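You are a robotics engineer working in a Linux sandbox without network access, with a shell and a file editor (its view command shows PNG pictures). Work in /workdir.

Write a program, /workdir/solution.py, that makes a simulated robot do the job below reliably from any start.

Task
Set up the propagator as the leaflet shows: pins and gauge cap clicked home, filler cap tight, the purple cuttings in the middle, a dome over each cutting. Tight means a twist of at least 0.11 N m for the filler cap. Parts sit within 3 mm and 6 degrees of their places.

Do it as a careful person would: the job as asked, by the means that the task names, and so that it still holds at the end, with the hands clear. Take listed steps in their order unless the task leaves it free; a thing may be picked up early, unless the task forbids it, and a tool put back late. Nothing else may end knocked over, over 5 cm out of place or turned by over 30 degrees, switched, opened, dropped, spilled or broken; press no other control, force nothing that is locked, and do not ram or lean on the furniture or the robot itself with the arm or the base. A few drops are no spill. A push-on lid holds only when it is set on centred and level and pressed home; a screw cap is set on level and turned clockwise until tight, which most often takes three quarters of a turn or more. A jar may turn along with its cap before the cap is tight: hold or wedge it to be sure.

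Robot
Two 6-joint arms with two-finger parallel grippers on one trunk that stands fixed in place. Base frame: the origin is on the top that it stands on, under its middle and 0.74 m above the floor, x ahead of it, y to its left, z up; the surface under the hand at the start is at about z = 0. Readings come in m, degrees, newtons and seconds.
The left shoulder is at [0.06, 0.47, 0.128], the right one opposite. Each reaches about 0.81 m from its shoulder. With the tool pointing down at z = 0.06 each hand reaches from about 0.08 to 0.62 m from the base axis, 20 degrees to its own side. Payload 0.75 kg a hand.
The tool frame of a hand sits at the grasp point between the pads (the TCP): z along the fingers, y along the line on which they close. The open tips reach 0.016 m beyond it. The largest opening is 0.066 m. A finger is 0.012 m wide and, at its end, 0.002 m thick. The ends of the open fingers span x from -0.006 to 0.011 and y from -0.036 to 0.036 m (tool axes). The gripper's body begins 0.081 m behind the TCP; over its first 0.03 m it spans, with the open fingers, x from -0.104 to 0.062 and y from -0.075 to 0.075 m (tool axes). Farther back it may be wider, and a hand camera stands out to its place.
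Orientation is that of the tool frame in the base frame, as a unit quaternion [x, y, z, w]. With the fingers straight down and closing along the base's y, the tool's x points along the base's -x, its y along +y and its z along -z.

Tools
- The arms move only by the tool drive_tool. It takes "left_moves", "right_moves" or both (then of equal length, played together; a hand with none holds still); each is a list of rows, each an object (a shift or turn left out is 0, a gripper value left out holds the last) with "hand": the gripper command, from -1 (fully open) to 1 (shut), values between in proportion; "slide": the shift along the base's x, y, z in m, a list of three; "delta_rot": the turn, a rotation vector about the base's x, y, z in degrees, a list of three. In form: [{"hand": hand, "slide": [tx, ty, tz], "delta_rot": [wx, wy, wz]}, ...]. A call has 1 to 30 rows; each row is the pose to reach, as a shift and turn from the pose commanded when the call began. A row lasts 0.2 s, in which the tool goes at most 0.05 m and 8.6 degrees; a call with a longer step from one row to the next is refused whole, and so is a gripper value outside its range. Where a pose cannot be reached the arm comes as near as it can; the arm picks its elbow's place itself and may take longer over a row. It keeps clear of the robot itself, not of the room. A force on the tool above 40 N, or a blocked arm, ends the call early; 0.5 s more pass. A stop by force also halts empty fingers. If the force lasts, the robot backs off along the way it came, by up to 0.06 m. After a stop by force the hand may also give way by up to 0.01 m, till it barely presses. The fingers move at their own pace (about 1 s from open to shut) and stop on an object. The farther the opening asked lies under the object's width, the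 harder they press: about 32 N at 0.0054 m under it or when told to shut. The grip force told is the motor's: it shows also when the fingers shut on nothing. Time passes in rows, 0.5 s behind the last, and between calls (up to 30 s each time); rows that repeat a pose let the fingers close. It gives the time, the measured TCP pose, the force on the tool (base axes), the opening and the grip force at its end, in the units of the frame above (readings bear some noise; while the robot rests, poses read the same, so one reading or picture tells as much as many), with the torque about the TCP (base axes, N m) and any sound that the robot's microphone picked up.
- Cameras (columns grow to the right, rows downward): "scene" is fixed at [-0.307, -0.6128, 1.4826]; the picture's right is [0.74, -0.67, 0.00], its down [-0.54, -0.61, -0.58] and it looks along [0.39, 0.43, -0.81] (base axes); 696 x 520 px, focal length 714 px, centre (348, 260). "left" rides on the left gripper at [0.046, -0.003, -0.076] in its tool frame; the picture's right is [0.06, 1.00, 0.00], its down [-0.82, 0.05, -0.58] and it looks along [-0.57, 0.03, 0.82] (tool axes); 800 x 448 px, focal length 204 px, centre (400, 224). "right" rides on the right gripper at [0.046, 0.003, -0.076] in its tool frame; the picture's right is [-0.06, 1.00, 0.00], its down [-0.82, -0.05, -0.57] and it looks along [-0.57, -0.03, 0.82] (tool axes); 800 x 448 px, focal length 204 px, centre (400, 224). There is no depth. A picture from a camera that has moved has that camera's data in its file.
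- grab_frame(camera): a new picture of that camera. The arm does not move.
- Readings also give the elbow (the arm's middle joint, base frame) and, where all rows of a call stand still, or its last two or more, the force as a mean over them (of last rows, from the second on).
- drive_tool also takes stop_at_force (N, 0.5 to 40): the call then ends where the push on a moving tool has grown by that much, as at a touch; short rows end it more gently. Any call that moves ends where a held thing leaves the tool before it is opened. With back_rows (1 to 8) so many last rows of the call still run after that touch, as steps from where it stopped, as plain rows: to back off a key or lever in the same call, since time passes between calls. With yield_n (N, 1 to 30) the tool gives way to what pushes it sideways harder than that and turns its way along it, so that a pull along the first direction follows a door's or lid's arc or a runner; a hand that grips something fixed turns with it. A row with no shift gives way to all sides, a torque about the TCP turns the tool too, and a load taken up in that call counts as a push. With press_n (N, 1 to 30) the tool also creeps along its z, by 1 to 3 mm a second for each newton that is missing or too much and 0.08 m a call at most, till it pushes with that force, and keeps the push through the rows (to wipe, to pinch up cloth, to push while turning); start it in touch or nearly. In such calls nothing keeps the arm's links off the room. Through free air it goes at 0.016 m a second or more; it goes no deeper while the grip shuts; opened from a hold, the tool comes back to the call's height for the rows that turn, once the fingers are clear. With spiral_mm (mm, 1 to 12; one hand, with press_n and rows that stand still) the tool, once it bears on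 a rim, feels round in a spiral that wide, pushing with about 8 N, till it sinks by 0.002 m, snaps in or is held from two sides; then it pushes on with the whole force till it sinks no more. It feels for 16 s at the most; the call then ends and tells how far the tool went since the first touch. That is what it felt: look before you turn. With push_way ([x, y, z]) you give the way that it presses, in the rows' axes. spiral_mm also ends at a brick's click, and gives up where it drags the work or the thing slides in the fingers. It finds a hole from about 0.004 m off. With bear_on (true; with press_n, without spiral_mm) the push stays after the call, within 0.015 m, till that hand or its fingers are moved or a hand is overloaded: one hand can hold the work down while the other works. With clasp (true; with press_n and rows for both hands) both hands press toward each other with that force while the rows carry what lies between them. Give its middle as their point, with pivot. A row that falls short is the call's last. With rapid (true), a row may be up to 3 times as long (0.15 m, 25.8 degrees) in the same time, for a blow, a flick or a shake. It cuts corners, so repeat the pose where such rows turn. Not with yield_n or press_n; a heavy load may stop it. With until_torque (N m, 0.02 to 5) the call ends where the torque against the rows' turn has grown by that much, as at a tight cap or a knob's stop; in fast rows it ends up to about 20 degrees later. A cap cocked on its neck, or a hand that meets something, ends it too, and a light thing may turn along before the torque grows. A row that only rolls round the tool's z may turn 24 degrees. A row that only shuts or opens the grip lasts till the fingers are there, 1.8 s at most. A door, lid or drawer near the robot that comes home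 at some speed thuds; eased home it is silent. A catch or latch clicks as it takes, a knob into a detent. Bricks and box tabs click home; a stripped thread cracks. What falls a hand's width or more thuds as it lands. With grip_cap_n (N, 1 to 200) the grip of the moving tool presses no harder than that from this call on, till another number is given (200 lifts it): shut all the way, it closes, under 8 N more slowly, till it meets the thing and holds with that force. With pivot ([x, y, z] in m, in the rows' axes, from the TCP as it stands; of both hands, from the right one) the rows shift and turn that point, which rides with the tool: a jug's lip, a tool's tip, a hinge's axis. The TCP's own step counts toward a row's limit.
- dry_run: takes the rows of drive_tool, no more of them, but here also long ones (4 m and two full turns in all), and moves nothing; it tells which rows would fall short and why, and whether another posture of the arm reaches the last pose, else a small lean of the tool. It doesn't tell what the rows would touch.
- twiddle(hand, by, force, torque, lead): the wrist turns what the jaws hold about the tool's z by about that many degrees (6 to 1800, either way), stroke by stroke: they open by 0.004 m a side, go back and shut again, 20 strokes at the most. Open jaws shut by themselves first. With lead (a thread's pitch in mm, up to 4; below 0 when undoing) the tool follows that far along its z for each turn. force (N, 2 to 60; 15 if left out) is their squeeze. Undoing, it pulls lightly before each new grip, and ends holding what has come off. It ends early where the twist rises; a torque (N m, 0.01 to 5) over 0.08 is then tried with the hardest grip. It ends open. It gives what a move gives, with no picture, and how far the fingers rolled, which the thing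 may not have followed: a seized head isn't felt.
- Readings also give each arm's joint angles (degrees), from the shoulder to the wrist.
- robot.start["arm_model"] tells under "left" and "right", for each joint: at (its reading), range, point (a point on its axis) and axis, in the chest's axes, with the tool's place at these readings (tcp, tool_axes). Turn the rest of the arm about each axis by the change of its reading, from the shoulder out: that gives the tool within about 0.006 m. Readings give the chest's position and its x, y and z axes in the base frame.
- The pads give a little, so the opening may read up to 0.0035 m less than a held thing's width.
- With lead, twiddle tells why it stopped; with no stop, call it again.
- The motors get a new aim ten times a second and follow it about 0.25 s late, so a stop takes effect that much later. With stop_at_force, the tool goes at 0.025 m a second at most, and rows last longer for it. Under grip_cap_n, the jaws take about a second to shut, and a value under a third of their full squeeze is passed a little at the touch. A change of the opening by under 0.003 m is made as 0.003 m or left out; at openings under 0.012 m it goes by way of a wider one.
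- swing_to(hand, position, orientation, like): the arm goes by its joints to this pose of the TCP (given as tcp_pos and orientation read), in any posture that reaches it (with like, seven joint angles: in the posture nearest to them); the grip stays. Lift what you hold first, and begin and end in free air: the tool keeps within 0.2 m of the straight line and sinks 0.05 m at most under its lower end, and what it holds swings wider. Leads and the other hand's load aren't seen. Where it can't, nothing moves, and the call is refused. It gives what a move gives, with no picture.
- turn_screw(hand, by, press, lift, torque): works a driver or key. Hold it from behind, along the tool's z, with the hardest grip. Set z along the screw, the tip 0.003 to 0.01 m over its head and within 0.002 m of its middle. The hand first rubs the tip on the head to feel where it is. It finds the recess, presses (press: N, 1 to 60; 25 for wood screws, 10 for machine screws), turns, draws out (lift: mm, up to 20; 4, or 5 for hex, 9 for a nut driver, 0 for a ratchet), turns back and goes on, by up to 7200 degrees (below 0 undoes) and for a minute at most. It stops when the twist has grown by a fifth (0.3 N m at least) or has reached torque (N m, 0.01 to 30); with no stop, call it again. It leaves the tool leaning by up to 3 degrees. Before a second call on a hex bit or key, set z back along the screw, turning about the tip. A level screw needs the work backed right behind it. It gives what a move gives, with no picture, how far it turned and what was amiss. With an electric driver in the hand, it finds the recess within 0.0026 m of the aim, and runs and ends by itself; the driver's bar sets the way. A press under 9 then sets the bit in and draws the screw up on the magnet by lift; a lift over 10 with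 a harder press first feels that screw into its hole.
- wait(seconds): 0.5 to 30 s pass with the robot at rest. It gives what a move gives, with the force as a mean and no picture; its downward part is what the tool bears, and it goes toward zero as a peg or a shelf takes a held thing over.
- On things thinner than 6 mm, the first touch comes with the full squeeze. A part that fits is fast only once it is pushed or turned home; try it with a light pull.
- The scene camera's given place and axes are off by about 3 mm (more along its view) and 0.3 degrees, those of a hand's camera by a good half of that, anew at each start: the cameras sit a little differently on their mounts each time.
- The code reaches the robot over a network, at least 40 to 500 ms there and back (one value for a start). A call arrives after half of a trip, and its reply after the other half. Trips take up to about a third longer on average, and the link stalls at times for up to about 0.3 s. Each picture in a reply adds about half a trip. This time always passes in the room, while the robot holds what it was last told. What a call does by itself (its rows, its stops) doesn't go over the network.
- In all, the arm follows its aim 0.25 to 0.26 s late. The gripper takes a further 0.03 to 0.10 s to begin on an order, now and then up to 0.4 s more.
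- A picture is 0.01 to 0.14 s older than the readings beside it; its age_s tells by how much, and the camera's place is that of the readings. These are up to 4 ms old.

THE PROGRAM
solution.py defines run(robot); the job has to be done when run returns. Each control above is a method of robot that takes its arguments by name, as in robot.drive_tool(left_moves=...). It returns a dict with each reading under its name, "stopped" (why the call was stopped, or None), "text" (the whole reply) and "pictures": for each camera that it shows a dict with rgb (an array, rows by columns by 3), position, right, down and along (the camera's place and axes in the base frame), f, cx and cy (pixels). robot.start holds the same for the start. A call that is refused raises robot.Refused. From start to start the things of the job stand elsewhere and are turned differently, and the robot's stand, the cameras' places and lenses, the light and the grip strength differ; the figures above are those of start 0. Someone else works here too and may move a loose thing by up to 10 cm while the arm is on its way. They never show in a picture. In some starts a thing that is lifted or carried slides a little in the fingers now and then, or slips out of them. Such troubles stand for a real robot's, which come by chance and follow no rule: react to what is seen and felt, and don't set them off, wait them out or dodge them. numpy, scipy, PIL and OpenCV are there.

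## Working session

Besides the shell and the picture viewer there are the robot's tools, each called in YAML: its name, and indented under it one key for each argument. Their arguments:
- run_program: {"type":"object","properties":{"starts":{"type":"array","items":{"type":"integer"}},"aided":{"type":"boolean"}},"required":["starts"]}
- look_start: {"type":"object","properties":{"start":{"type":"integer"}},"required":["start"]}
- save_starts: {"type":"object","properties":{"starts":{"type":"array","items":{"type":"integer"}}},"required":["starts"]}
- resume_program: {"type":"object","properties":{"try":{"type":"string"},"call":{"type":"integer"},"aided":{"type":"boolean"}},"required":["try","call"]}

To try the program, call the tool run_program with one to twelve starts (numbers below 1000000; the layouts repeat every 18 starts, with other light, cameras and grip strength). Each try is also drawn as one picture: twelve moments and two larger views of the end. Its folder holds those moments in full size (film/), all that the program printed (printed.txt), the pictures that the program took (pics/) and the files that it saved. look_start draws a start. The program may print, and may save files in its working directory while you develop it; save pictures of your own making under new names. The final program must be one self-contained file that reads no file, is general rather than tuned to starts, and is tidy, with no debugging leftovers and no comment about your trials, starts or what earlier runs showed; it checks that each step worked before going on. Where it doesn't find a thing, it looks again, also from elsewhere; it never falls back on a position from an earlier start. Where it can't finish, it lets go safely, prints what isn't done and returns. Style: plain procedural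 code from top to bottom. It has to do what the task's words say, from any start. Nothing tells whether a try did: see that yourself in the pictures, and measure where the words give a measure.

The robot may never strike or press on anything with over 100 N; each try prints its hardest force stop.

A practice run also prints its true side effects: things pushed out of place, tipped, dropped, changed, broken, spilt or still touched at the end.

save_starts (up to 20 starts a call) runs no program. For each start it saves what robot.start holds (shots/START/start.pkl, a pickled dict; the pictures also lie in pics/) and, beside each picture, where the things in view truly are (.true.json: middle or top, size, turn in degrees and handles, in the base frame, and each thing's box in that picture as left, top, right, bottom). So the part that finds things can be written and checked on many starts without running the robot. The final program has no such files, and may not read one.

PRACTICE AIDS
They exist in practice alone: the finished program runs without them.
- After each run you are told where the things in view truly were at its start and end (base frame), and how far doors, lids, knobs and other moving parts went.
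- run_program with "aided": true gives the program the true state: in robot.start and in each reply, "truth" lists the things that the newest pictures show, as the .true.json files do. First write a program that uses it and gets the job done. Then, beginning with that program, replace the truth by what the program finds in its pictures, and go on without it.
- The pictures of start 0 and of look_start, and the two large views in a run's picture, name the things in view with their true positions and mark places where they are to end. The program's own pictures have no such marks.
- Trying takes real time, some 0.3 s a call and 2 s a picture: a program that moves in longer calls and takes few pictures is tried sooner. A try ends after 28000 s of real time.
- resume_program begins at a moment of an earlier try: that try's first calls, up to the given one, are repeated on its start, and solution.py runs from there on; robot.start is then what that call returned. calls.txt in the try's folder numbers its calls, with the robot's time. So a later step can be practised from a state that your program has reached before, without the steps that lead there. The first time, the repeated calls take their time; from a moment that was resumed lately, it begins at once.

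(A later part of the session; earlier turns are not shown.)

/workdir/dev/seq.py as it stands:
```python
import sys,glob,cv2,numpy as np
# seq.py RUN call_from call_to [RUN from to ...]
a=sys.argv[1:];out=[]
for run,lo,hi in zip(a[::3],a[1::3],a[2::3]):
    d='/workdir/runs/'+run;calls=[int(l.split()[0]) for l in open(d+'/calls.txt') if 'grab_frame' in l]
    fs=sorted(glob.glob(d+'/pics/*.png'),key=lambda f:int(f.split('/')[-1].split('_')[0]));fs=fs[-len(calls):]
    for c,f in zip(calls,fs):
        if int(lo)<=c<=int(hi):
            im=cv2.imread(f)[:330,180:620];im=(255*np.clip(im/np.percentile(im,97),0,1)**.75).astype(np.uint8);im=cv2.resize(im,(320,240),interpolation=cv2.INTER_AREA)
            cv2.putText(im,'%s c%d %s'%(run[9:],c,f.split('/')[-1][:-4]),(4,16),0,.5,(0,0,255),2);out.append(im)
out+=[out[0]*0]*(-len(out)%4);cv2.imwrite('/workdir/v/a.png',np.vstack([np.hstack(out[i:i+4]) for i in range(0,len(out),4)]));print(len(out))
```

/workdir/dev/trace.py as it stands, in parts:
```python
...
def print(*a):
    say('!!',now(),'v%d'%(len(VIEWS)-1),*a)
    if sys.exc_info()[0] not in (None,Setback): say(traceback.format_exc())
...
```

```bash
cd /workdir && python dev/seq.py 046_start122 634 770; sed -n 1560,1970p solution.py
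```

```text
28

def grip_doubt(part, across, along, pivot):
    """How a held part may be off: across the pads and along its own axis (mm), and pivoted between them (degrees)."""
    held = own_pose(part)
    turns = jacobian(apply(held, UP * HOLD[part['kind']][0] * MM), np.eye(3), held[:3, 3])
    shifts = np.column_stack([np.diag([across, across / 3, across]), held[:3, 2] * along]) * MM
    return np.hstack([np.vstack([shifts, 0 * shifts]), turns * [across * 0.7, pivot, across * 0.7] * DEG])


def sight_held(view, part):
    """Measure a held part. It is slow to be thought to have shifted, unless it has met something."""
    doubts = [grip_doubt(part, *sizes) for sizes in ((0.1, 0.1, 0.2), (0.7, 2.5, 6), (1.5, 6, 18))]
    return sight(view, part, *doubts, least=0.3, caution=0.05 if part['caught'] else 0.2)


def leaf_pixel(view, part):
    return project(view, camera_pose(view), apply(pose_in_view(part, view), UP * 0.07))[0]


def leaves_in_hand(view, part, half):
    """A patch of the picture around the leaves of a held cutting, bright where they are."""
    image = cv2.GaussianBlur(likeness(view, 'leaf'), (0, 0), 2)
    return cv2.getRectSubPix(image, (2 * half, 2 * half), leaf_pixel(view, part).tolist())


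def follow_leaves(view, part):
    """Little of a cutting's plug shows in the fingers, so its leaves tell whether it has moved.
    The plug's outline then tells how much of that is a slide, and how much a pivot between the pads."""
    fits = cv2.matchTemplate(leaves_in_hand(view, part, 85), part['leaves'], cv2.TM_CCOEFF_NORMED)
    _, fit, _, corner = cv2.minMaxLoc(fits)
    shift, held, tried = np.array(corner) - 30, part['frame'], []
    row, pinch = leaf_pixel(view, part)[1] + shift[1], pose(apply(held, UP * HOLD['cutting'][0] * MM))
    for slide, pivot in [(slide, pivot) for slide in range(-4, 8) for pivot in range(-16, 17)]:
        part['frame'] = pinch @ pose(axes=turn([0, pivot * DEG, 0])) @ inverse(pinch) @ held @ pose(-slide * MM * UP)
        miss = abs(leaf_pixel(view, part)[1] - row)
        if miss < 2.5 and fit > 0.55 and abs(shift[0]) < 10:
            edges = part_edges(part, view)
            outline = contrast(view, edges, edges['pixels']).sum() / (len(edges['pixels']) + 10)
            tried.append((outline - 0.025 * abs(slide) - 0.018 * abs(pivot) - 0.01 * miss ** 2, len(tried), part['frame']))
    part['frame'] = max(tried)[2] if tried else held
    return bool(tried)


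def still_gripping(part):
    return world['reply'][part['hand'] + '_width'] > HOLD[part['kind']][1] * MM / 2


def check_held(view, part):
    require(still_gripping(part), f'the {part["kind"]} has slipped out')
    seen = follow_leaves(view, part) if part['kind'] == 'cutting' else sight_held(view, part) is not False
    require(seen, f'the {part["kind"]} has shifted in the fingers')


def take_hold(hand, part, take):
    kind = part['kind']
    _, width, squeeze = HOLD[kind]
    tilted = part_pose(part)[2, 2] < 0.85
    doubts = [doubt(across, 0.05, 0.05, across * (2 if tilted else 0.3)) for across in (0.5, 4)]

    def tool():
        return off_the_table(kind, squared(part) @ take)

    def is_there(least):
        view = look(hand)
        seen = sight(view, part, *doubts, least=least)
        return leaf_shares(part, [view]).max() > (least if seen else 0.7) if kind == 'cutting' else seen

    hover = apply(part_pose(part), hull_points(kind))[:, 2].max() - apply(tool(), UP * TIP)[2] + 15 * MM
    grip(hand, width * MM + SPARE_OPENING)
    travel(hand, shifted(tool(), UP * hover))
    require(is_there(0.5), f'the {kind} is not where it was')
    settle(hand, shifted(tool(), UP * (hover - 8 * MM)), 2 * MM, (0, 0))
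    require(descend(hand, shifted(tool(), UP * 2.5 * MM)), f'the fingers do not get down to the {kind}')
    require(is_there(0.4), f'the {kind} has moved')
    for higher in (0, 2 * MM):
        grip(hand, width * MM + SPARE_OPENING)
        settle(hand, shifted(tool(), UP * higher), 1.3 * MM, [0] * 6, upright=1)
        if world['reply'][hand + '_wrist_force'][2] > 15:
            move(hand, shifted(tool_pose(hand), UP * 1 * MM), free=False)
        excess = grip(hand, 0, squeeze) / MM - width
        if excess < 2:
            break
    require(-(10 if kind == 'cutting' else 4.5) < excess < 2, f'the fingers missed the {kind}')
    held = inverse(tool_pose(hand)) @ part_pose(part)
    part.update(origin=(part_pose(part), tool_pose(hand)), caught=False)
    set_part(part, shifted(held, [0, -apply(held, UP * HOLD[kind][0] * MM)[1], 0]), np.zeros(6), hand)
    loosen(part['slots'], grip_doubt(part, 0.6, 0.3, 2))
    if kind == 'cutting':
        part['leaves'] = leaves_in_hand(look(hand), part, 55)


def pick(hand, part, take):
    take_hold(hand, part, take)
    rise(hand, 0.04 if in_rack(part['kind'], part['origin'][0]) else 0.025, 0.01)
    require(still_gripping(part), f'the {part["kind"]} has slipped out')
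    if part['kind'] not in ('float', 'cutting'):
        check_held(look(hand), part)


def holding_at(part, frame, axes):
    """The tool's pose, turned about like these axes, that brings a held part to this pose."""
    held = own_pose(part)
    if part['kind'] == 'deck':
        return frame @ inverse(held)
    axes = turn(np.cross(axes @ held[:3, 2], frame[:3, 2])) @ axes
    return pose(frame[:3, 3] - axes @ held[:3, 3], axes)


def let_go(hand, part, frame):
    kind = part['kind']
    grip(hand, HOLD[kind][1] * MM + SPARE_OPENING)
    set_part(part, frame, doubt(0.7, 0.5, 1, 0.5))
    rise(hand, apply(frame, hull_points(kind))[:, 2].max() - apply(tool_pose(hand), UP * TIP)[2] + 30 * MM, 0.01)


def set_aside(hand, part, place, put):
    """Set the held part down on the table, or back in its rack."""
    gap = 0.035 if in_rack(part['kind'], place) else 0.012
    travel(hand, shifted(holding_at(part, place, put[:3, :3]), UP * gap))
    view = look(hand)
    require(still_gripping(part), f'the {part["kind"]} has slipped out')
    if part['kind'] != 'cutting':
        sight_held(view, part)
    refine(view, [other for other in world['parts'] if not other['hand'] and not other['done']], 0.25)
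    put = off_the_table(part['kind'], holding_at(part, place, put[:3, :3]))
    settle(hand, shifted(put, UP * (gap - 6 * MM)), 1 * MM)
    descend(hand, put)
    let_go(hand, part, place)


# ---------------------------------------------------------------- putting together

def watch_both(hand, part):
    view = look(hand)
    check_held(view, part)
    if placed('deck'):
        watch_base(view)


def is_in(part, site):
    off = inverse(site_pose(site)) @ part_pose(part)
    return norm(off[:2, 3]) < 3.5 * MM and off[2, 3] < FIT[part['kind']][1] * MM and off[2, 2] > np.cos(8 * DEG)


def line_up(hand, part, site, put, offset):
    """Hold the part at this offset from its final place, and correct by eye until it is there."""
    within = FIT[part['kind']][0] * MM
    for attempt in range(5):
        watch_both(hand, part)
        tool = shifted(holding_at(part, site_pose(site), put[:3, :3]), offset)
        off = site_pose(site)[:3, 3] + offset - part_pose(part)[:3, 3]
        turned = norm(twist_to(tool_pose(hand), tool)[3:]) / (0.5 if site[0] == 'deck' else 2)
        if norm(off[:2]) < within * (1 + 0.2 * attempt) and abs(off[2]) < 3.5 * MM and turned < DEG:
            return
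        settle(hand, tool, 0.9 * within, (4, 2, 0.5, -1))


def lower(hand, part, site, put, offset):
    descend(hand, shifted(holding_at(part, site_pose(site), put[:3, :3]), offset))


def insert(hand, part, site, put):
    """Bring the held part into its site, as far as it goes without force. If it catches, lift it and try again,
    also a little to each side: first along the camera's line of sight, where the eye is least sure.
    A gauge cap that stands a little high may only rest on the tube's rim, so that will do only in the last tries."""
    kind = part['kind']
    _, inside, release = np.array(FIT[kind]) * MM
    gaps = np.array(GAPS[kind]) * MM
    if kind == 'deck':
        travel(hand, shifted(put, UP * 0.08 - put[:3, 0] * 0.035))
        watch_base(look(hand))
    travel(hand, shifted(holding_at(part, site_pose(site), put[:3, :3]), UP * (gaps[0] + 8 * MM)))
    for gap in gaps[:-1]:
        line_up(hand, part, site, put, UP * gap)
        lower(hand, part, site, put, UP * (gaps[-1] + 2 * MM))
    across = 1.7 * MM * unit(put[:3, 1] * [1, 1, 0])
    along = np.cross(UP, across)
    for attempt, aside in enumerate((0 * UP, 0 * UP, along, -along, across, -across)):
        line_up(hand, part, site, put, UP * gaps[-1] + aside)
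        lower(hand, part, site, put, UP * max(release, inside - 5 * MM) + aside)
        watch_both(hand, part)
        if is_in(part, site):
            if inside - 5 * MM > release:
                lower(hand, part, site, put, UP * release + aside)
            slack = 2 * MM if kind == 'gauge cap' and attempt < 4 else 7 * MM
            if part_pose(part)[2, 3] < site_pose(site)[2, 3] + release + slack:
                return
        part['caught'] = True
        rise(hand, site_pose(site)[2, 3] + gaps[-1] + 2 * MM - part_pose(part)[2, 3], 0.01)
    raise Setback(f'the {kind} does not go in')


def screw_tight(hand, part, site):
    """Turn the cap down in quarter turns that keep clear of the pin, until the torque has risen well over the goal.
    A push from above holds the trough on the table."""
    home, torques = holding_at(part, site_pose(site), tool_pose(hand)[:3, :3]), []
    for _ in range(14):
        push(hand, shifted(home, UP * (tool_pose(hand)[2, 3] - home[2, 3] - 1 * MM)), 5)
        for _ in range(9):
            torques.append(roll(hand, 10 * DEG))
            if len(torques) > 1 and min(torques[-2:]) > np.clip(np.percentile(torques, 30), 0.05, 0.15) + TIGHT:
                print(f'the filler cap is tight: {torques[-1]:.2f} N m after {10 * len(torques)} degrees')
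                return
        move(hand, tool_pose(hand), free=False)
        grip(hand, HOLD['filler cap'][1] * MM + 8 * MM)
        settle(hand, shifted(home, UP * max(tool_pose(hand)[2, 3] - home[2, 3], 0)), 1 * MM)
        require(grip(hand, 0) > 0.025, 'the filler cap has come off')
    let_go(hand, part, site_pose(site))
    raise Setback('the filler cap does not get tight')


def fingertips_over(part, last_hand):
    """The hand and the tool's pose with which the shut fingertips rest on top of a part."""
    kind, maps = part['kind'], height_maps(part)
    top = shifted(squared(part), UP * (HEIGHT[kind] - HOLD[kind][0] * MM + TIP - PINCH[2]))
    ways = [(cost + abs(lean) / 15 + (hand != last_hand), hand, yaw, lean)
            for (hand, _), found in ways_to_hold(kind, top, maps, 0.02).items() for cost, yaw, lean in found[:2]]
    for _, hand, yaw, lean in sorted(ways):
        make_way_for(hand)
        if can_go(hand, top @ grasp(kind, yaw, lean)):
            return hand, top[:3, :3] @ tool_axes(yaw, lean)
    raise Setback(f'no hand gets to the {kind}')


def click_home(hand, part, site):
    """Push on the part's top with the shut fingertips, harder and harder until it snaps in."""
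    hand, axes = fingertips_over(part, hand)

    def touching(frame):
        return pose(apply(frame, UP * HEIGHT[part['kind']]) - axes @ [PINCH[0], 0, TIP], axes)

    grip(hand, 0)
    travel(hand, shifted(touching(part_pose(part)), UP * 0.02))
    watch_base(look(hand))
    above = max(part_pose(part)[2, 3] - site_pose(site)[2, 3], 0) + 5 * MM
    settle(hand, shifted(touching(site_pose(site)), UP * above), 1 * MM, (3, 1.5, 0))
    move(hand, touching(site_pose(site)), 0.004, free=False)
    try:
        for force in range(6, 40, 5):
            if not world['snapped']:
                push(hand, touching(site_pose(site)), force)
    except Setback:
        pass
    set_part(part, site_pose(site), doubt(0.7, 0.5, 1, 0.5))
    rise(hand, 0.03)
    return hand


def sits_right(part, site):
    off = inverse(site_pose(site)) @ part_pose(part)
    return (np.array([norm(off[:2, 3]) / MM, abs(off[2, 3]) / MM, np.arccos(min(off[2, 2], 1)) / DEG]) < LIMITS).all()


def inspect(hand, part, site):
    """See that a part which has been let go is in its place. From above, a cutting shows only its leaves."""
    grip(hand, MAX_OPENING)
    view = look(hand)
    if placed('deck'):
        watch_base(view)
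    if part['kind'] == 'cutting':
        seen = leaf_shares(part, [view])[0 if part['purple'] else 1] > 0.5
    else:
        seen = sight(view, part, doubt(0.3, 0.5, 0.3, 0.2), doubt(0.7, 4, 1.5, 0.5), doubt(4, 4, 5, 2), least=0.4)
    require(seen and sits_right(part, site), f'the {part["kind"]} does not sit right')


def bring(part, site):
    """One go at a part. Returns whether it is in its place, or has only been set down for another grasp.
    The filler cap needs that on its neck if it is held off its middle."""
    kind, clicks = part['kind'], part['kind'] in ('pin', 'gauge cap')
    if not clicks and kind != 'filler cap' and sits_right(part, site):
        return True
    hand, take, put, place = plan_transfer(part, shifted(site_pose(site), UP * FIT[kind][2] * MM))
    if kind == 'filler cap' and is_in(part, site):
        take_hold(hand, part, inverse(squared(part)) @ put)
    elif not (clicks and is_in(part, site)):
        pick(hand, part, take)
        if place is not None:
            set_aside(hand, part, place, put)
            return False
        world['snapped'] = False
        insert(hand, part, site, put)
        if kind == 'filler cap' and norm(own_pose(part)[:2, 3]) > 3 * MM:
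            let_go(hand, part, part_pose(part))
            return False
    if kind == 'filler cap':
        screw_tight(hand, part, site)
    if part['hand']:
        let_go(hand, part, part_pose(part) if clicks else site_pose(site))
    for _ in range(2):
        if clicks and not world['snapped']:
            hand = click_home(hand, part, site)
    inspect(hand, part, site)
    if clicks and not world['snapped']:
        print(f'the {kind} is pressed right down, but no snap was heard')
    return True


def way_back(part):
    """Where a held part can be put back, and the tool's pose for that: where it came from, but a cutting on the table."""
    hand, maps = part['hand'], height_maps()
    if part['kind'] == 'cutting' and part_pose(part)[2, 2] > 0.85:
        for place in resting_places(part, maps):
            for yaw in (0, 45, -45, 90, -90):
                put = holding_at(part, place, turn(UP * yaw * DEG) @ tool_pose(hand)[:3, :3])
                if (comfortable(joints_for(hand, put)) and clearance(maps, apply(put, gripper_points(0.05))) > 5 * MM
                        and can_go(hand, put)):
                    return place, put
    return part['origin']


def free_hands():
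    """Put back whatever is still held, and lift both hands clear."""
    for part in [part for part in world['parts'] if part['hand']]:
        try:
            require(still_gripping(part), 'it has slipped out')
            set_aside(part['hand'], part, *way_back(part))
        except Setback:
            set_part(part, part_pose(part), doubt(5, 5, 5, 5))
    for hand in HANDS:
        if tool_pose(hand)[2, 3] < 0.2:
            grip(hand, min(world['reply'][hand + '_width'] + 8 * MM, MAX_OPENING))
            rise(hand, 0.06, 0.01)


def install(site, suspect=None):
    """Bring a part to its site, starting over after each setback. Returns whether it is there."""
    kind, searches, known = site[0], 0, len(of_kind(site[0]))
    world.update(tried=[], snapped=False)
    for _ in range(16):
        try:
            if suspect:
                free_hands()
                find_base()
                search(site, suspect)
                suspect = None
            parts = [part for part in of_kind(kind) if not part['done'] and part['purple'] == ('purple' in site)]
            if not parts or len(of_kind(kind)) < known:
                if searches == 2:
                    break
                searches += 1
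                search(site, turned=25 * searches)
                continue
            suspect = min(parts, key=lambda part: norm(middle(part) - site_pose(site)[:3, 3]))
            if bring(suspect, site):
                suspect.update(done=True, site=site)
                return True
            suspect = None
        except MISHAPS as trouble:
            print(f'{trouble}; trying again')
    return False


# The leaflet's steps: the kind of part, its place along the deck and the height of its foot (mm).
SITES = ([('deck', 0, 52)] + [('pin', x, -6.2) for x in PIN_X]
         + [('filler cap', NECK_X, 15.5), ('tube', TUBE_X, -36.2), ('float', TUBE_X, -34.2), ('gauge cap', TUBE_X, 27.8)]
         + [('pot', x, -10.2) for x in POT_X]
         + [('cutting', x, -8.2, colour) for x, colour in zip(POT_X, ('green', 'purple', 'purple', 'green'))]
         + [('dome', x, 18.6) for x in POT_X])


def prepare(robot):
    """Look over the table until the deck and the trough are found, and the arms' errors come out believable."""
    for turned in (0, 25, -25):
        reset_world()
        world.update(robot=robot, room=np.zeros((len(TABLE_X), len(TABLE_Y))))
        call('wait', seconds=0.5)
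        for hand in HANDS:
            regain_aim(hand)
        understand(survey(turned))
        found = of_kind('deck') and of_kind('trough')
        if found and all((abs(arm_values(hand, FLEX)) <= 4.5 * ARM_SIGMA[FLEX]).all() for hand in HANDS):
            break
    require(found, 'the deck and the trough are not to be found')
    of_kind('trough')[0]['done'] = True


def open_sites():
    return [site for site in SITES if not any(part.get('site') == site and part['done'] for part in world['parts'])]


def assemble():
    for site in open_sites():
        require(install(site), f'the {site[0]} cannot be put in its place')


def check_domes():
    """The domes stand loose and close together, so see that none was disturbed by a later one."""
    views = look_around(middle(placed('deck')[0]) + UP * 0.04)
    for dome in [dome for dome in placed('dome') if not still_there(dome, views)]:
        dome['done'] = False
        require(install(dome['site'], dome), 'a dome has come off its pot')


def withdraw():
    for step in (free_hands, lambda: make_way_for('left'), lambda: make_way_for('right')):
        try:
            step()
        except MISHAPS as trouble:
            print(trouble)


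def run(robot):
    try:
        prepare(robot)
        assemble()
        check_domes()
    except MISHAPS as trouble:
        print(trouble)
    withdraw()
    print('not done: ' + ', '.join(site[0] for site in open_sites()) if open_sites() else 'the propagator is set up')
```

View /workdir/v/a.png

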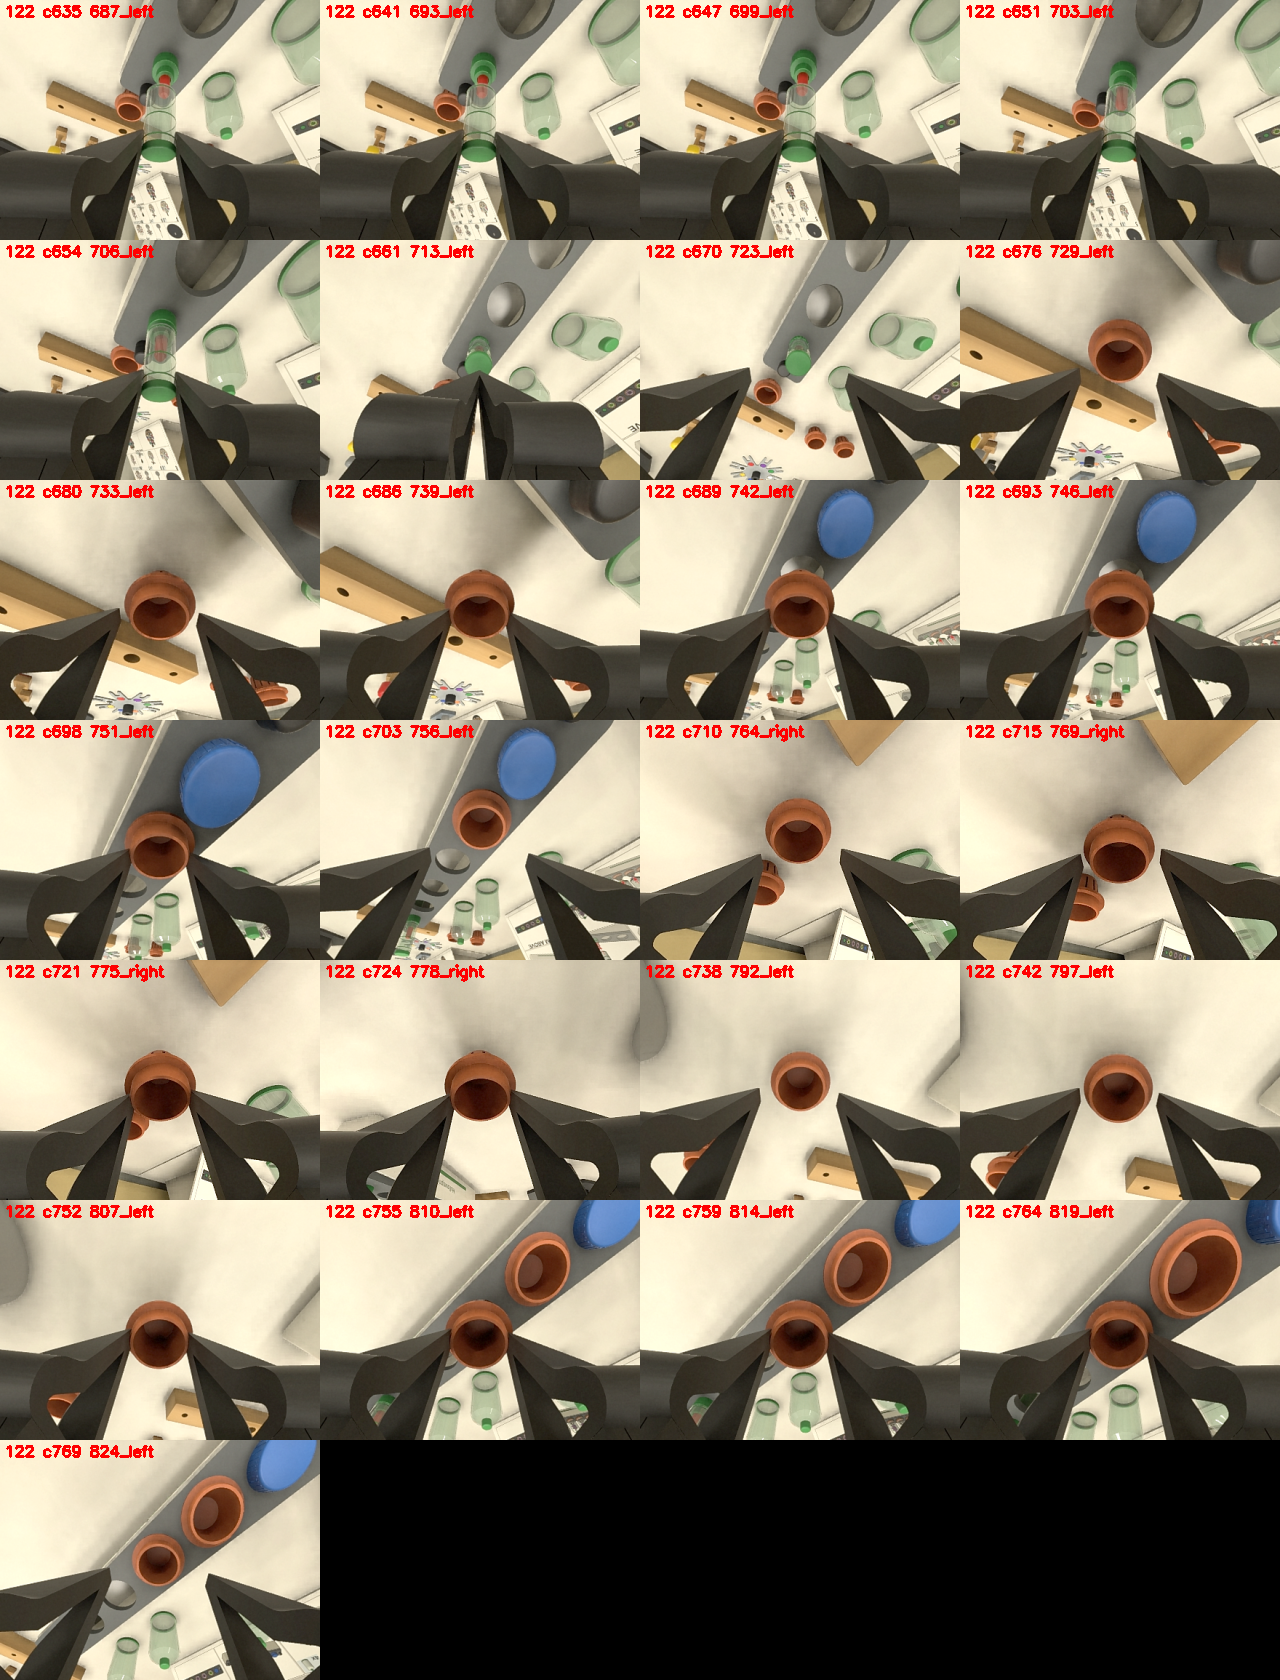

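```bash
cd /workdir && python dev/seq.py 046_start122 505 633
```

```text
24
```

View /workdir/v/a.png

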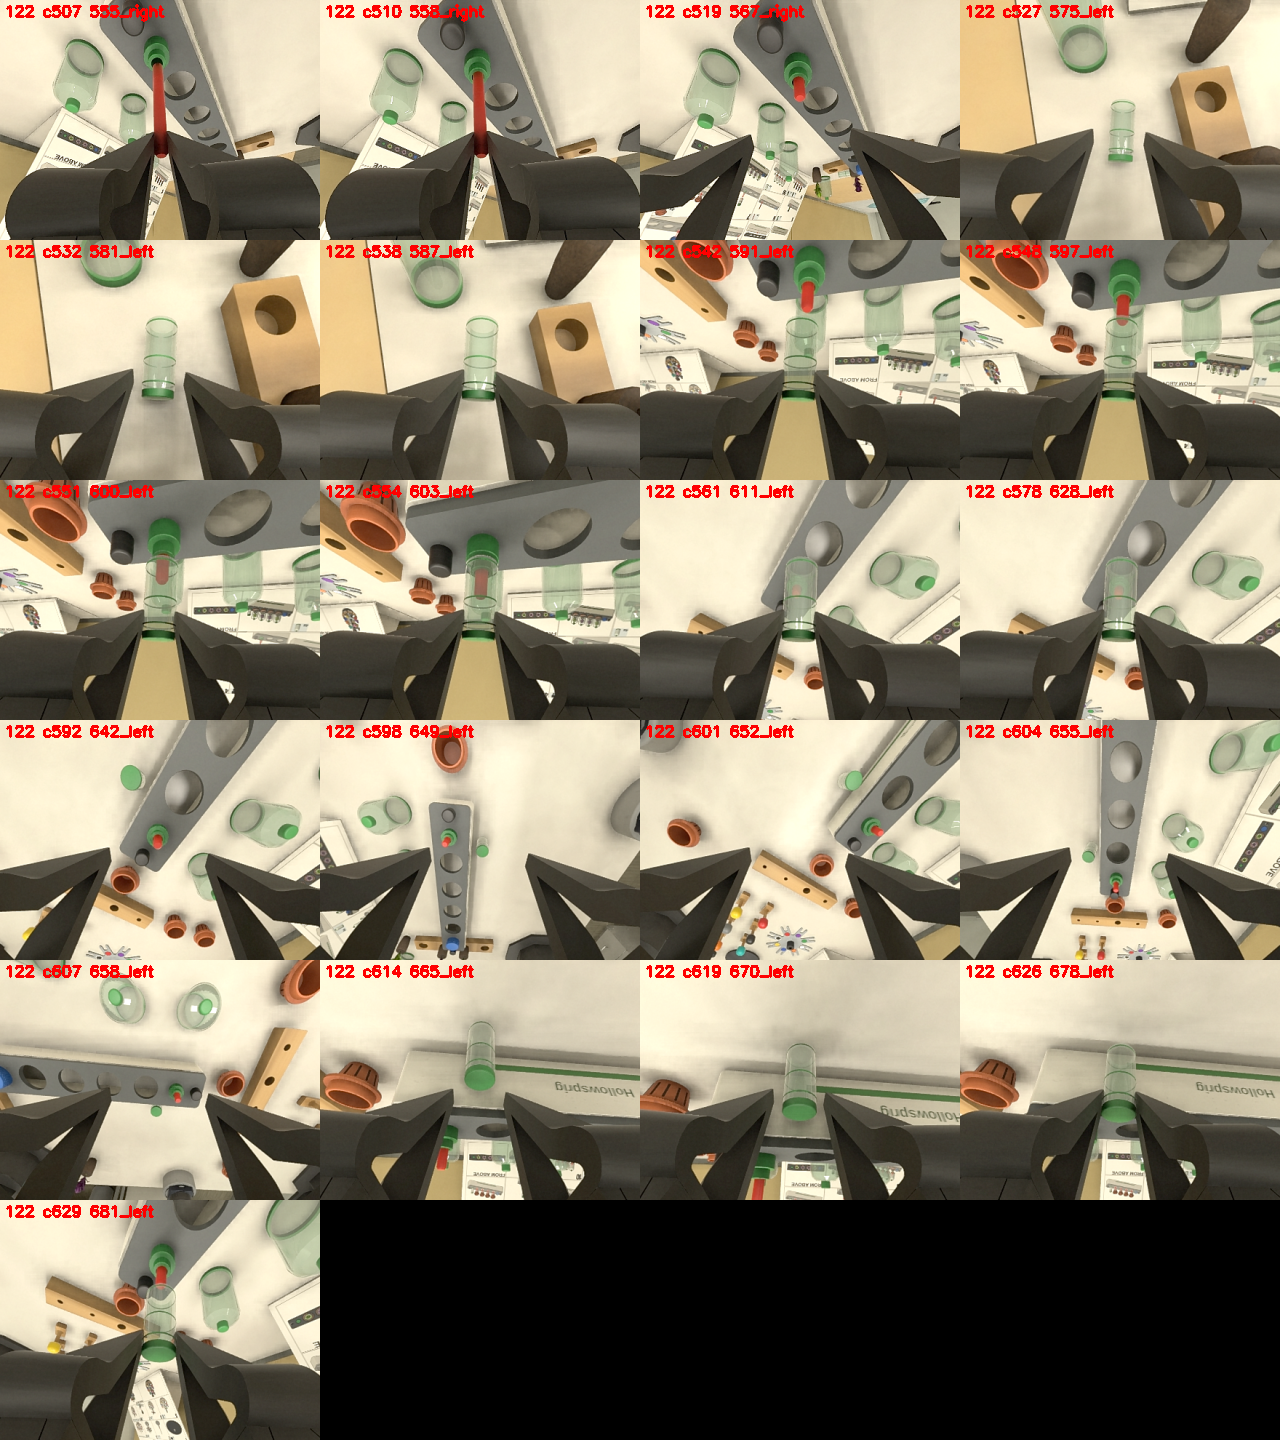

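```bash
cd /workdir && sed -n 985,1178p solution.py; grep -n "SPARE_OPENING =\|^HOLD\|^FIT\|^GAPS\|^HEIGHT\|^MAX_OPENING" -A3 solution.py | head -60
```

```text
class Setback(Exception):
    """A step did not work out."""


# A picture that shows nothing usable can also make the sums fail.
MISHAPS = (Setback, ValueError, IndexError, cv2.error)


def require(condition, trouble):
    if not condition:
        raise Setback(trouble)


def call(name, **arguments):
    try:
        reply = getattr(world['robot'], name)(**arguments)
    except world['robot'].Refused as refusal:
        raise Setback(f'{name} was refused ({refusal})')
    if 'left_tcp_pos' in reply:
        world['reply'] = reply
    world['snapped'] |= any(sound in str(reply.get('heard')) for sound in ('snap', 'click'))
    return reply


def look(hand):
    reply = call('wait', seconds=0.5)
    view = make_view(hand, call('grab_frame', camera=hand)['pictures'][hand], reply)
    begin_view(view)
    return view


def grip(hand, width, force=200):
    """Open or shut the fingers, and return their opening."""
    rows = [{'hand': float(np.clip(1 - 2 * width / MAX_OPENING, -1, 1))}] * 3
    if call('drive_tool', grip_cap_n=force, **{hand + '_moves': rows})['stopped']:
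        regain_aim(hand)
    return world['reply'][hand + '_width']


def softness(hand, joints):
    """How far the soft joints sag from their aim, and how far friction holds them back to either side of that."""
    load = chain(hand, joints)[3]
    return (np.array([0, 0.16 + 0.172 * load[1], 0.1 * load[2], 0.7 * load[3], 0.7 * load[4], 0]) * DEG,
            np.array([0.12, 0.4 + 0.109 * abs(load[1]), 0.3, 0.14, 0.22, 0.15]) * DEG)


def joints_at(hand, tool):
    """The joint readings at which the tool truly has this pose, or None."""
    joints = joints_for(hand, nudged(tool, -arm_values(hand, SLOP)))
    return None if joints is None else joints - joint_error(hand, joints)


def regain_aim(hand):
    """After a stop, or a call that moves by itself: make the arm's present pose its known aim."""
    joints = read_joints(hand, world['reply'])
    aim = chain(hand, joints - softness(hand, joints)[0])[0]
    world['arms'][hand] = {'aim': aim, 'bias': np.zeros(6), 'sure': True}
    try:
        call('swing_to', hand=hand, position=aim[:3, 3].tolist(),
             orientation=Rotation.from_matrix(aim[:3, :3]).as_quat().tolist())
    except Setback:
        world['arms'][hand]['sure'] = False


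def rows_for(hand, aims):
    rows, last = [], np.zeros(3)
    for aim in aims:
        slide, rotation = np.split(twist_to(world['arms'][hand]['aim'], aim), 2)
        last = min(rotation, rotation - 2 * np.pi * unit(rotation), key=lambda vector: norm(vector - last))
        rows.append({'slide': slide.tolist(), 'delta_rot': (last / DEG).tolist()})
    return {hand + '_moves': rows}


def drive(hand, aims):
    for first in range(0, len(aims), 30):
        reply = call('drive_tool', **rows_for(hand, aims[first:first + 30]))
        world['arms'][hand]['aim'] = aims[first:first + 30][-1]
        if reply['stopped'] or 'out of reach' in reply['text']:
            regain_aim(hand)
            raise Setback(f'the {hand} arm did not get through')


def roll(hand, angle):
    """Turn the tool clockwise about its own axis, and return the torque that stands against it."""
    aim = world['arms'][hand]['aim']
    drive(hand, [aim @ pose(axes=turn(UP * share * angle)) for share in (0.3, 0.7, 1, 1, 1)])
    return world['reply'][hand + '_torque'][2]


def paced(hand, leg, step):
    """One set of joint angles for each row along a leg, slowing down at its end."""
    tools = [chain(hand, joints)[0] for joints in leg]
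    moves = np.array([twist_to(a, b) for a, b in zip(tools, tools[1:])])
    rows = np.cumsum(np.r_[0, np.maximum(norm(moves[:, :3], axis=1) / step, norm(moves[:, 3:], axis=1) / 0.12) + 1e-6])
    count = int(rows[-1]) + 1
    times = np.r_[np.arange(1, count), count - 0.45, count - 0.12, count] if count > 1 else np.ones(1)
    return np.column_stack([np.interp(times / count * rows[-1], rows, angles) for angles in np.transpose(leg)])


def follow(hand, legs, step=0.03, free=True):
    """Drive along legs of joint readings, aiming beyond them by the joints' sag and friction."""
    arm, last, way = world['arms'][hand], read_joints(hand, world['reply']), np.zeros(6)
    aims = [arm['aim']]
    for joints in np.vstack([paced(hand, leg, step) for leg in legs if len(leg) > 1]):
        way, last = np.clip(way + (joints - last) / (0.1 * DEG), -1, 1), joints
        sag, friction = softness(hand, joints)
        start = aims[-1]
        move = twist_to(start, chain(hand, joints - sag + friction * way - arm['bias'])[0])
        count = int(max(norm(move[:3]) / 0.045, norm(move[3:]) / 0.14)) + 1
        aims += [nudged(start, move * (k + 1) / count) for k in range(count)]
    drive(hand, aims[1:] + aims[-1:])
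    if free and tool_pose(hand)[2, 3] - true_tool(hand, last)[2, 3] < BLOCKED:
        arm['bias'] += 0.4 * np.clip(read_joints(hand, world['reply']) - last, -0.01, 0.01)


def within_reach(hand, tool):
    """The pose, drawn level towards the shoulder as far as the arm needs."""
    wrist = tool[:3, 3] - HAND_LENGTH * tool[:3, 2] - SHOULDER[hand]
    span = np.sqrt(max(REACH ** 2 - wrist[2] ** 2, 0))
    return shifted(tool, wrist * [1, 1, 0] * min(0, span / norm(wrist[:2]) - 1))


def straight(hand, start, end):
    """A leg of joint readings that takes the tool along a straight line."""
    move = twist_to(start, end)
    shares = np.linspace(0, 1, int(norm(move[:3]) / 0.01 + norm(move[3:]) / 0.1) + 2)
    leg = [joints_at(hand, within_reach(hand, nudged(start, move * share))) for share in shares]
    require(all(joints is not None for joints in leg), f'the {hand} arm cannot reach its way')
    return np.clip(np.unwrap(leg, axis=0), *JOINT_RANGE)


def move(hand, tool, step=0.015, free=True):
    """Go straight to a pose, and return what is left of the way."""
    follow(hand, [straight(hand, tool_pose(hand), tool)], step, free)
    return tool[:3, 3] - tool_pose(hand)[:3, 3]


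def settle(hand, tool, within, heights=(0, 0, 0), upright=0.5):
    """Go to a pose by way of these heights over it (mm), until the tool is close enough; height counts by a share."""
    for height in heights:
        left = move(hand, shifted(tool, UP * height * MM))
        if norm(left * [1, 1, upright]) < within and height < 3 or left[2] < -BLOCKED:
            break


def descend(hand, tool):
    """Go down to a pose slowly and in short stages. Where something is in the way, ease off and return False."""
    start = tool_pose(hand)
    way = twist_to(start, tool)
    for share in np.linspace(0, 1, int(norm(way[:3]) / 0.015) + 2)[1:]:
        if move(hand, nudged(start, way * share), 0.006, free=False)[2] < -BLOCKED:
            move(hand, tool_pose(hand), free=False)
            return False
    return True


def push(hand, tool, force):
    """Aim so far beyond a pose that the soft joints push straight down there with about this force."""
    joints = joints_at(hand, tool)
    read, points, lines, _ = chain(hand, joints)
    give = COMPLIANCE * jacobian(points, lines, read[:3, 3])[2] * force
    follow(hand, [np.array([read_joints(hand, world['reply']), joints - give])], 0.06, free=False)


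def rise(hand, by, step=0.015):
    move(hand, shifted(tool_pose(hand), UP * by), step)


# ---------------------------------------------------------------- planning grasps and ways

PINCH = np.array([3.5, 0, 10]) * MM
TIP = 15.6 * MM
SPARE_OPENING = 14 * MM
# For each kind: the height of the grip on it and its width there (mm), and the squeeze (N).
HOLD = {'deck': (12.5, 19.5, 200), 'pin': (29.5, 16.4, 200), 'filler cap': (13, 31.1, 200), 'tube': (60, 22.5, 20),
        'float': (79, 8.4, 20), 'gauge cap': (42, 21.4, 20), 'pot': (38, 38.6, 15), 'cutting': (44.5, 29.5, 5),
        'dome': (89, 13.5, 15)}
# How far above its final place each kind is lined up before it goes in, once or twice (mm).
GAPS = {'deck': [12], 'pin': [26], 'filler cap': [15], 'tube': [56], 'float': [74], 'gauge cap': [30, 12], 'pot': [30],
        'cutting': [42], 'dome': [78, 16]}
COLLARED = ('pot', 'cutting', 'dome')
# The cost of a grasp in which the camera looks along the part, and so measures it poorly.
POOR_VIEW = {'pin': 3, 'tube': 3, 'float': 4, 'gauge cap': 3, 'cutting': 0.5}
LEANS = [0] + [side * lean for lean in (15, 30, 42, 50, 70, 90, 110, 130) for side in (1, -1)]
MARGINS = np.array([0, 2, 4, 7, 10, 15, 20]) * MM
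# The gripper behind the fingers, as boxes in the tool's axes: x from and to, half width, z from and to (mm).
GRIPPER_BOXES = [(-22, 24, 76, -105, -78), (-35, 35, 32, -235, -88), (20, 63, 12, -93, -71), (-105, -30, 27, -142, -97)]
# Whatever travels keeps above the tallest loose thing, which may have been moved.
TRANSIT = 0.112
FEET = np.array([np.zeros(3), *SHOULDER.values()])
# Near the robot's body, leeway is gained by gripping a part off its middle: each shift (mm) with its cost.
SHIFTS = [(0, 0), (3.5, 2.5), (7, 7)]
PARKING = {'left': pose([0.3, 0.58, 0.26], tool_axes(0)), 'right': pose([0.3, -0.47, 0.26], tool_axes(0))}

71:MAX_OPENING = 0.066
72-
73-
74-def chain(hand, joints):
--
170:HEIGHT = {kind: body['size'][body['colour'] != 'hole', 2].max() for kind, body in SHAPE.items()}
171-RADIUS = {kind: body['size'][:, 3:].max() for kind, body in SHAPE.items()}
172-
173-
--
1157:SPARE_OPENING = 14 * MM
1158-# For each kind: the height of the grip on it and its width there (mm), and the squeeze (N).
1159:HOLD = {'deck': (12.5, 19.5, 200), 'pin': (29.5, 16.4, 200), 'filler cap': (13, 31.1, 200), 'tube': (60, 22.5, 20),
1160-        'float': (79, 8.4, 20), 'gauge cap': (42, 21.4, 20), 'pot': (38, 38.6, 15), 'cutting': (44.5, 29.5, 5),
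1161-        'dome': (89, 13.5, 15)}
1162-# How far above its final place each kind is lined up before it goes in, once or twice (mm).
1163:GAPS = {'deck': [12], 'pin': [26], 'filler cap': [15], 'tube': [56], 'float': [74], 'gauge cap': [30, 12], 'pot': [30],
1164-        'cutting': [42], 'dome': [78, 16]}
1165-COLLARED = ('pot', 'cutting', 'dome')
1166-# The cost of a grasp in which the camera looks along the part, and so measures it poorly.
--
1532:FIT = {'deck': (1.0, 3.5, 0.5), 'pin': (0.6, 17.5, 9), 'filler cap': (0.7, 8, 3), 'tube': (0.6, 47, 1.5),
1533-       'float': (0.8, 65, 2), 'gauge cap': (0.6, 6.5, 3), 'pot': (1.5, 6, 1), 'cutting': (1.5, 8, 3), 'dome': (0.9, 5.5, 1)}
1534-# How far a part may be seen from its final place: sideways and upwards (mm), and in tilt (degrees).
1535-LIMITS = np.array([2.5, 2.5, 5])
```

```bash
cd /workdir; ls dev src; cat mk.sh
```

```text
dev:
E.py
base0.py
ctl0.py
dims.json
dims.pkl
dims.py
ends.py
expA.py
expB.py
expC.py
feat.py
fing.py
fit1.py
fr.py
fr2.py
fr3.py
geo0.py
hist.py
kin.py
kin0.py
p1.py
p2.py
p3.py
p4.py
p5.py
p6.py
p7.py
p8.py
p9.py
plot.py
s0.py
seq.py
sfm.py
sh.sh
shim.py
show.py
sub.py
t1.py
t10.py
t11.py
t12.py
t13.py
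t14.py
t15.py
t16.py
t17.py
t18.py
t19.py
t2.py
t20.py
t21.py
t22.py
t23.py
t24.py
t25.py
t26.py
t27.py
t28.py
t29.py
t3.py
t30.py
t31.py
t32.py
t33.py
t4.py
t40.py
t41.py
t42.py
t43.py
t44.py
t45.py
t46.py
t47.py
t5.py
t50.py
t51.py
t52.py
t53.py
t54.py
t55.py
t56.py
t57.py
t58.py
t59.py
t6.py
t7.py
t8.py
t9.py
trace.py
tx.py
util.py
x_cap.py
x_push.py

src:
a_model.py
b_see.py
c_find.py
d_move.py
e_plan.py
f_job.py
#!/bin/bash
# mk.sh [python lines]  -> dev solution.py
cd /workdir; cat src/[a-z]_*.py dev/shim.py dev/trace.py > solution.py; for l in "$@"; do echo "$l" >> solution.py; done; python -c "import ast;ast.parse(open('solution.py').read())"
```

```bash
cd /workdir && cat > solution.py <<'EOF'
def run(robot):
    print(robot.start['text'][:900])
    r = robot.wait(seconds=0.5)
    print('width', r['left_width'], r['left_grip_force'], r['left_tcp_pos'], r['left_orientation'])
    robot.grab_frame(camera='left')
    for k in range(4):
        r = robot.drive_tool(left_moves=[{'slide': [0, 0, 0.01]}] * 2)
        print(k, r['left_width'], r['left_tcp_pos'], r['stopped'], r.get('heard'))
        robot.grab_frame(camera='left')
EOF
```

```text
(no output)
```

resume_program:
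  try: "046_start122"
  call: 555

```text
start 122: the program ran to its end; ended at 824 s after 10 calls; force stops 0; side effects: none; picture: runs/047_start122/film.png
truly, at the start (base frame, m): propagator trough middle [0.331, 0.189, 0.03], turned -91.0 degrees; propagator deck middle [0.206, 0.105, 0.013], turned 96.0 degrees; wick pot middle [0.09, -0.132, 0.02], turned 67.0 degrees; green cutting middle [0.31, 0.428, 0.055], turned 90.0 degrees; plant dome middle [0.52, 0.53, 0.046], turned -58.0 degrees; wick pot middle [0.331, -0.05, 0.02], turned 92.0 degrees; purple cutting middle [0.073, 0.259, 0.05], turned -95.0 degrees; plant dome middle [0.484, 0.242, 0.046], turned -54.0 degrees; wick pot middle [0.474, -0.1, 0.02], turned -89.0 degrees; purple cutting middle [0.376, 0.428, 0.055], turned -110.0 degrees; plant dome middle [0.436, 0.133, 0.046], turned 44.0 degrees; wick pot middle [0.548, -0.089, 0.02], turned 106.0 degrees; green cutting middle [0.499, 0.416, 0.05], turned 68.0 degrees; plant dome middle [0.434, 0.036, 0.046], turned 148.0 degrees; gauge tube middle [0.359, -0.186, 0.036], turned -53.0 degrees; gauge float middle [0.397, -0.118, 0.048], turned 88.0 degrees
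truly, at the end (base frame, m): propagator trough middle [0.331, 0.189, 0.03], turned -91.0 degrees; propagator deck middle [0.332, 0.188, 0.065], turned -91.0 degrees; wick pot middle [0.09, -0.132, 0.02], turned 67.0 degrees; green cutting middle [0.31, 0.428, 0.055], turned 90.0 degrees; plant dome middle [0.52, 0.53, 0.046], turned -58.0 degrees; wick pot middle [0.331, -0.05, 0.02], turned 92.0 degrees; purple cutting middle [0.073, 0.259, 0.05], turned -95.0 degrees; plant dome middle [0.484, 0.242, 0.046], turned -54.0 degrees; wick pot middle [0.474, -0.1, 0.02], turned -89.0 degrees; purple cutting middle [0.376, 0.428, 0.055], turned -110.0 degrees; plant dome middle [0.436, 0.133, 0.046], turned 44.0 degrees; wick pot middle [0.548, -0.089, 0.02], turned 106.0 degrees; green cutting middle [0.499, 0.416, 0.05], turned 68.0 degrees; plant dome middle [0.434, 0.036, 0.046], turned 148.0 degrees; gauge tube middle [0.328, 0.054, 0.052], turned 32.0 degrees; gauge float middle [0.328, 0.055, 0.063], turned 71.0 degrees
time: 818.0
left_tcp_pos: [0.3347, 0.0757, 0.127]
left_orientation: [0.109, 0.915, -0.033, 0.387]
left_wrist_force: [0.0, -0.5, 3.3]
left_mean force: [0.28, -1.11, 3.73]
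left_torque: [0.16, 0.02, 0.26]
left_width: 0.0354
left_grip_force: 0.0
left_joint angles: [69.8, 12.9, 0.0, 105.1, -54.1, 48.7, 88.8]
left_elbow: [0.1029, 0.353, 0.4069]
right_tcp_pos: [0.2873, -0.4772, 0.2624]
right_orientation: [0.04, 0.999, -0.027, -0.019]
right_wrist_force: [1.8, 0.3, -0.5]
right_mean force: [1.87, 0.21, 0.34]
right_torque: [0.02, -0.03, -0.04]
right_width: 0.066
right_grip_force: 0.0
right_joint angles: [0.8, -23.0, 0.0, 106.5, -3.0, 99.0, 4.9]
right_elbow: [-0.0029, -0.4711, 0.4272]
left joints allow a turn about the tool's z of: [260.0, -80.0]
chest position: [-0.0, -0.0, 0.1281]
chest axes: [[1.0, 0.0, 0.0], [0.0, 1.0, 0.0], [0.0, 0.0, 1.0]]
width 0.0354 0.1 [0.3347, 0.0757, 0.1267] [0.108, 0.915, -0.032, 0.387]
0 0.0354 [0.3337, 0.0784, 0.1252] None None
1 0.0354 [0.3329, 0.0789, 0.1276] None None
2 0.0354 [0.333, 0.0782, 0.1361] None None
3 0.0354 [0.3335, 0.0766, 0.1464] None None
```

```bash
cd /workdir && cp runs/good_046.py solution.py && ls runs | tail -5
```

```text
047_start122
good_028.py
good_036.py
good_042.py
good_046.py
```

```bash
cd /workdir && ls runs/047_start122/pics | tail -12; python - <<'EOF'
import glob,cv2,numpy as np
fs=sorted(glob.glob('/workdir/runs/047_start122/pics/*left.png'),key=lambda f:int(f.split('/')[-1].split('_')[0]))[-5:]
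fs=['/workdir/runs/046_start122/pics/603_left.png']+fs
out=[]
for f in fs:
    im=cv2.imread(f)[20:300,260:540];im=(255*np.clip(im/np.percentile(im,97),0,1)**.6).astype(np.uint8);im=cv2.resize(im,(500,500),interpolation=cv2.INTER_CUBIC);cv2.putText(im,f[-30:],(4,16),0,.5,(0,0,255),2);out.append(im)
cv2.imwrite('/workdir/v/a.png',np.vstack([np.hstack(out[:3]),np.hstack(out[3:6])]))
EOF
```

```text
607_left.json
607_left.png
609_left.json
609_left.png
611_left.json
611_left.png
613_left.json
613_left.png
616_left.json
616_left.png
```

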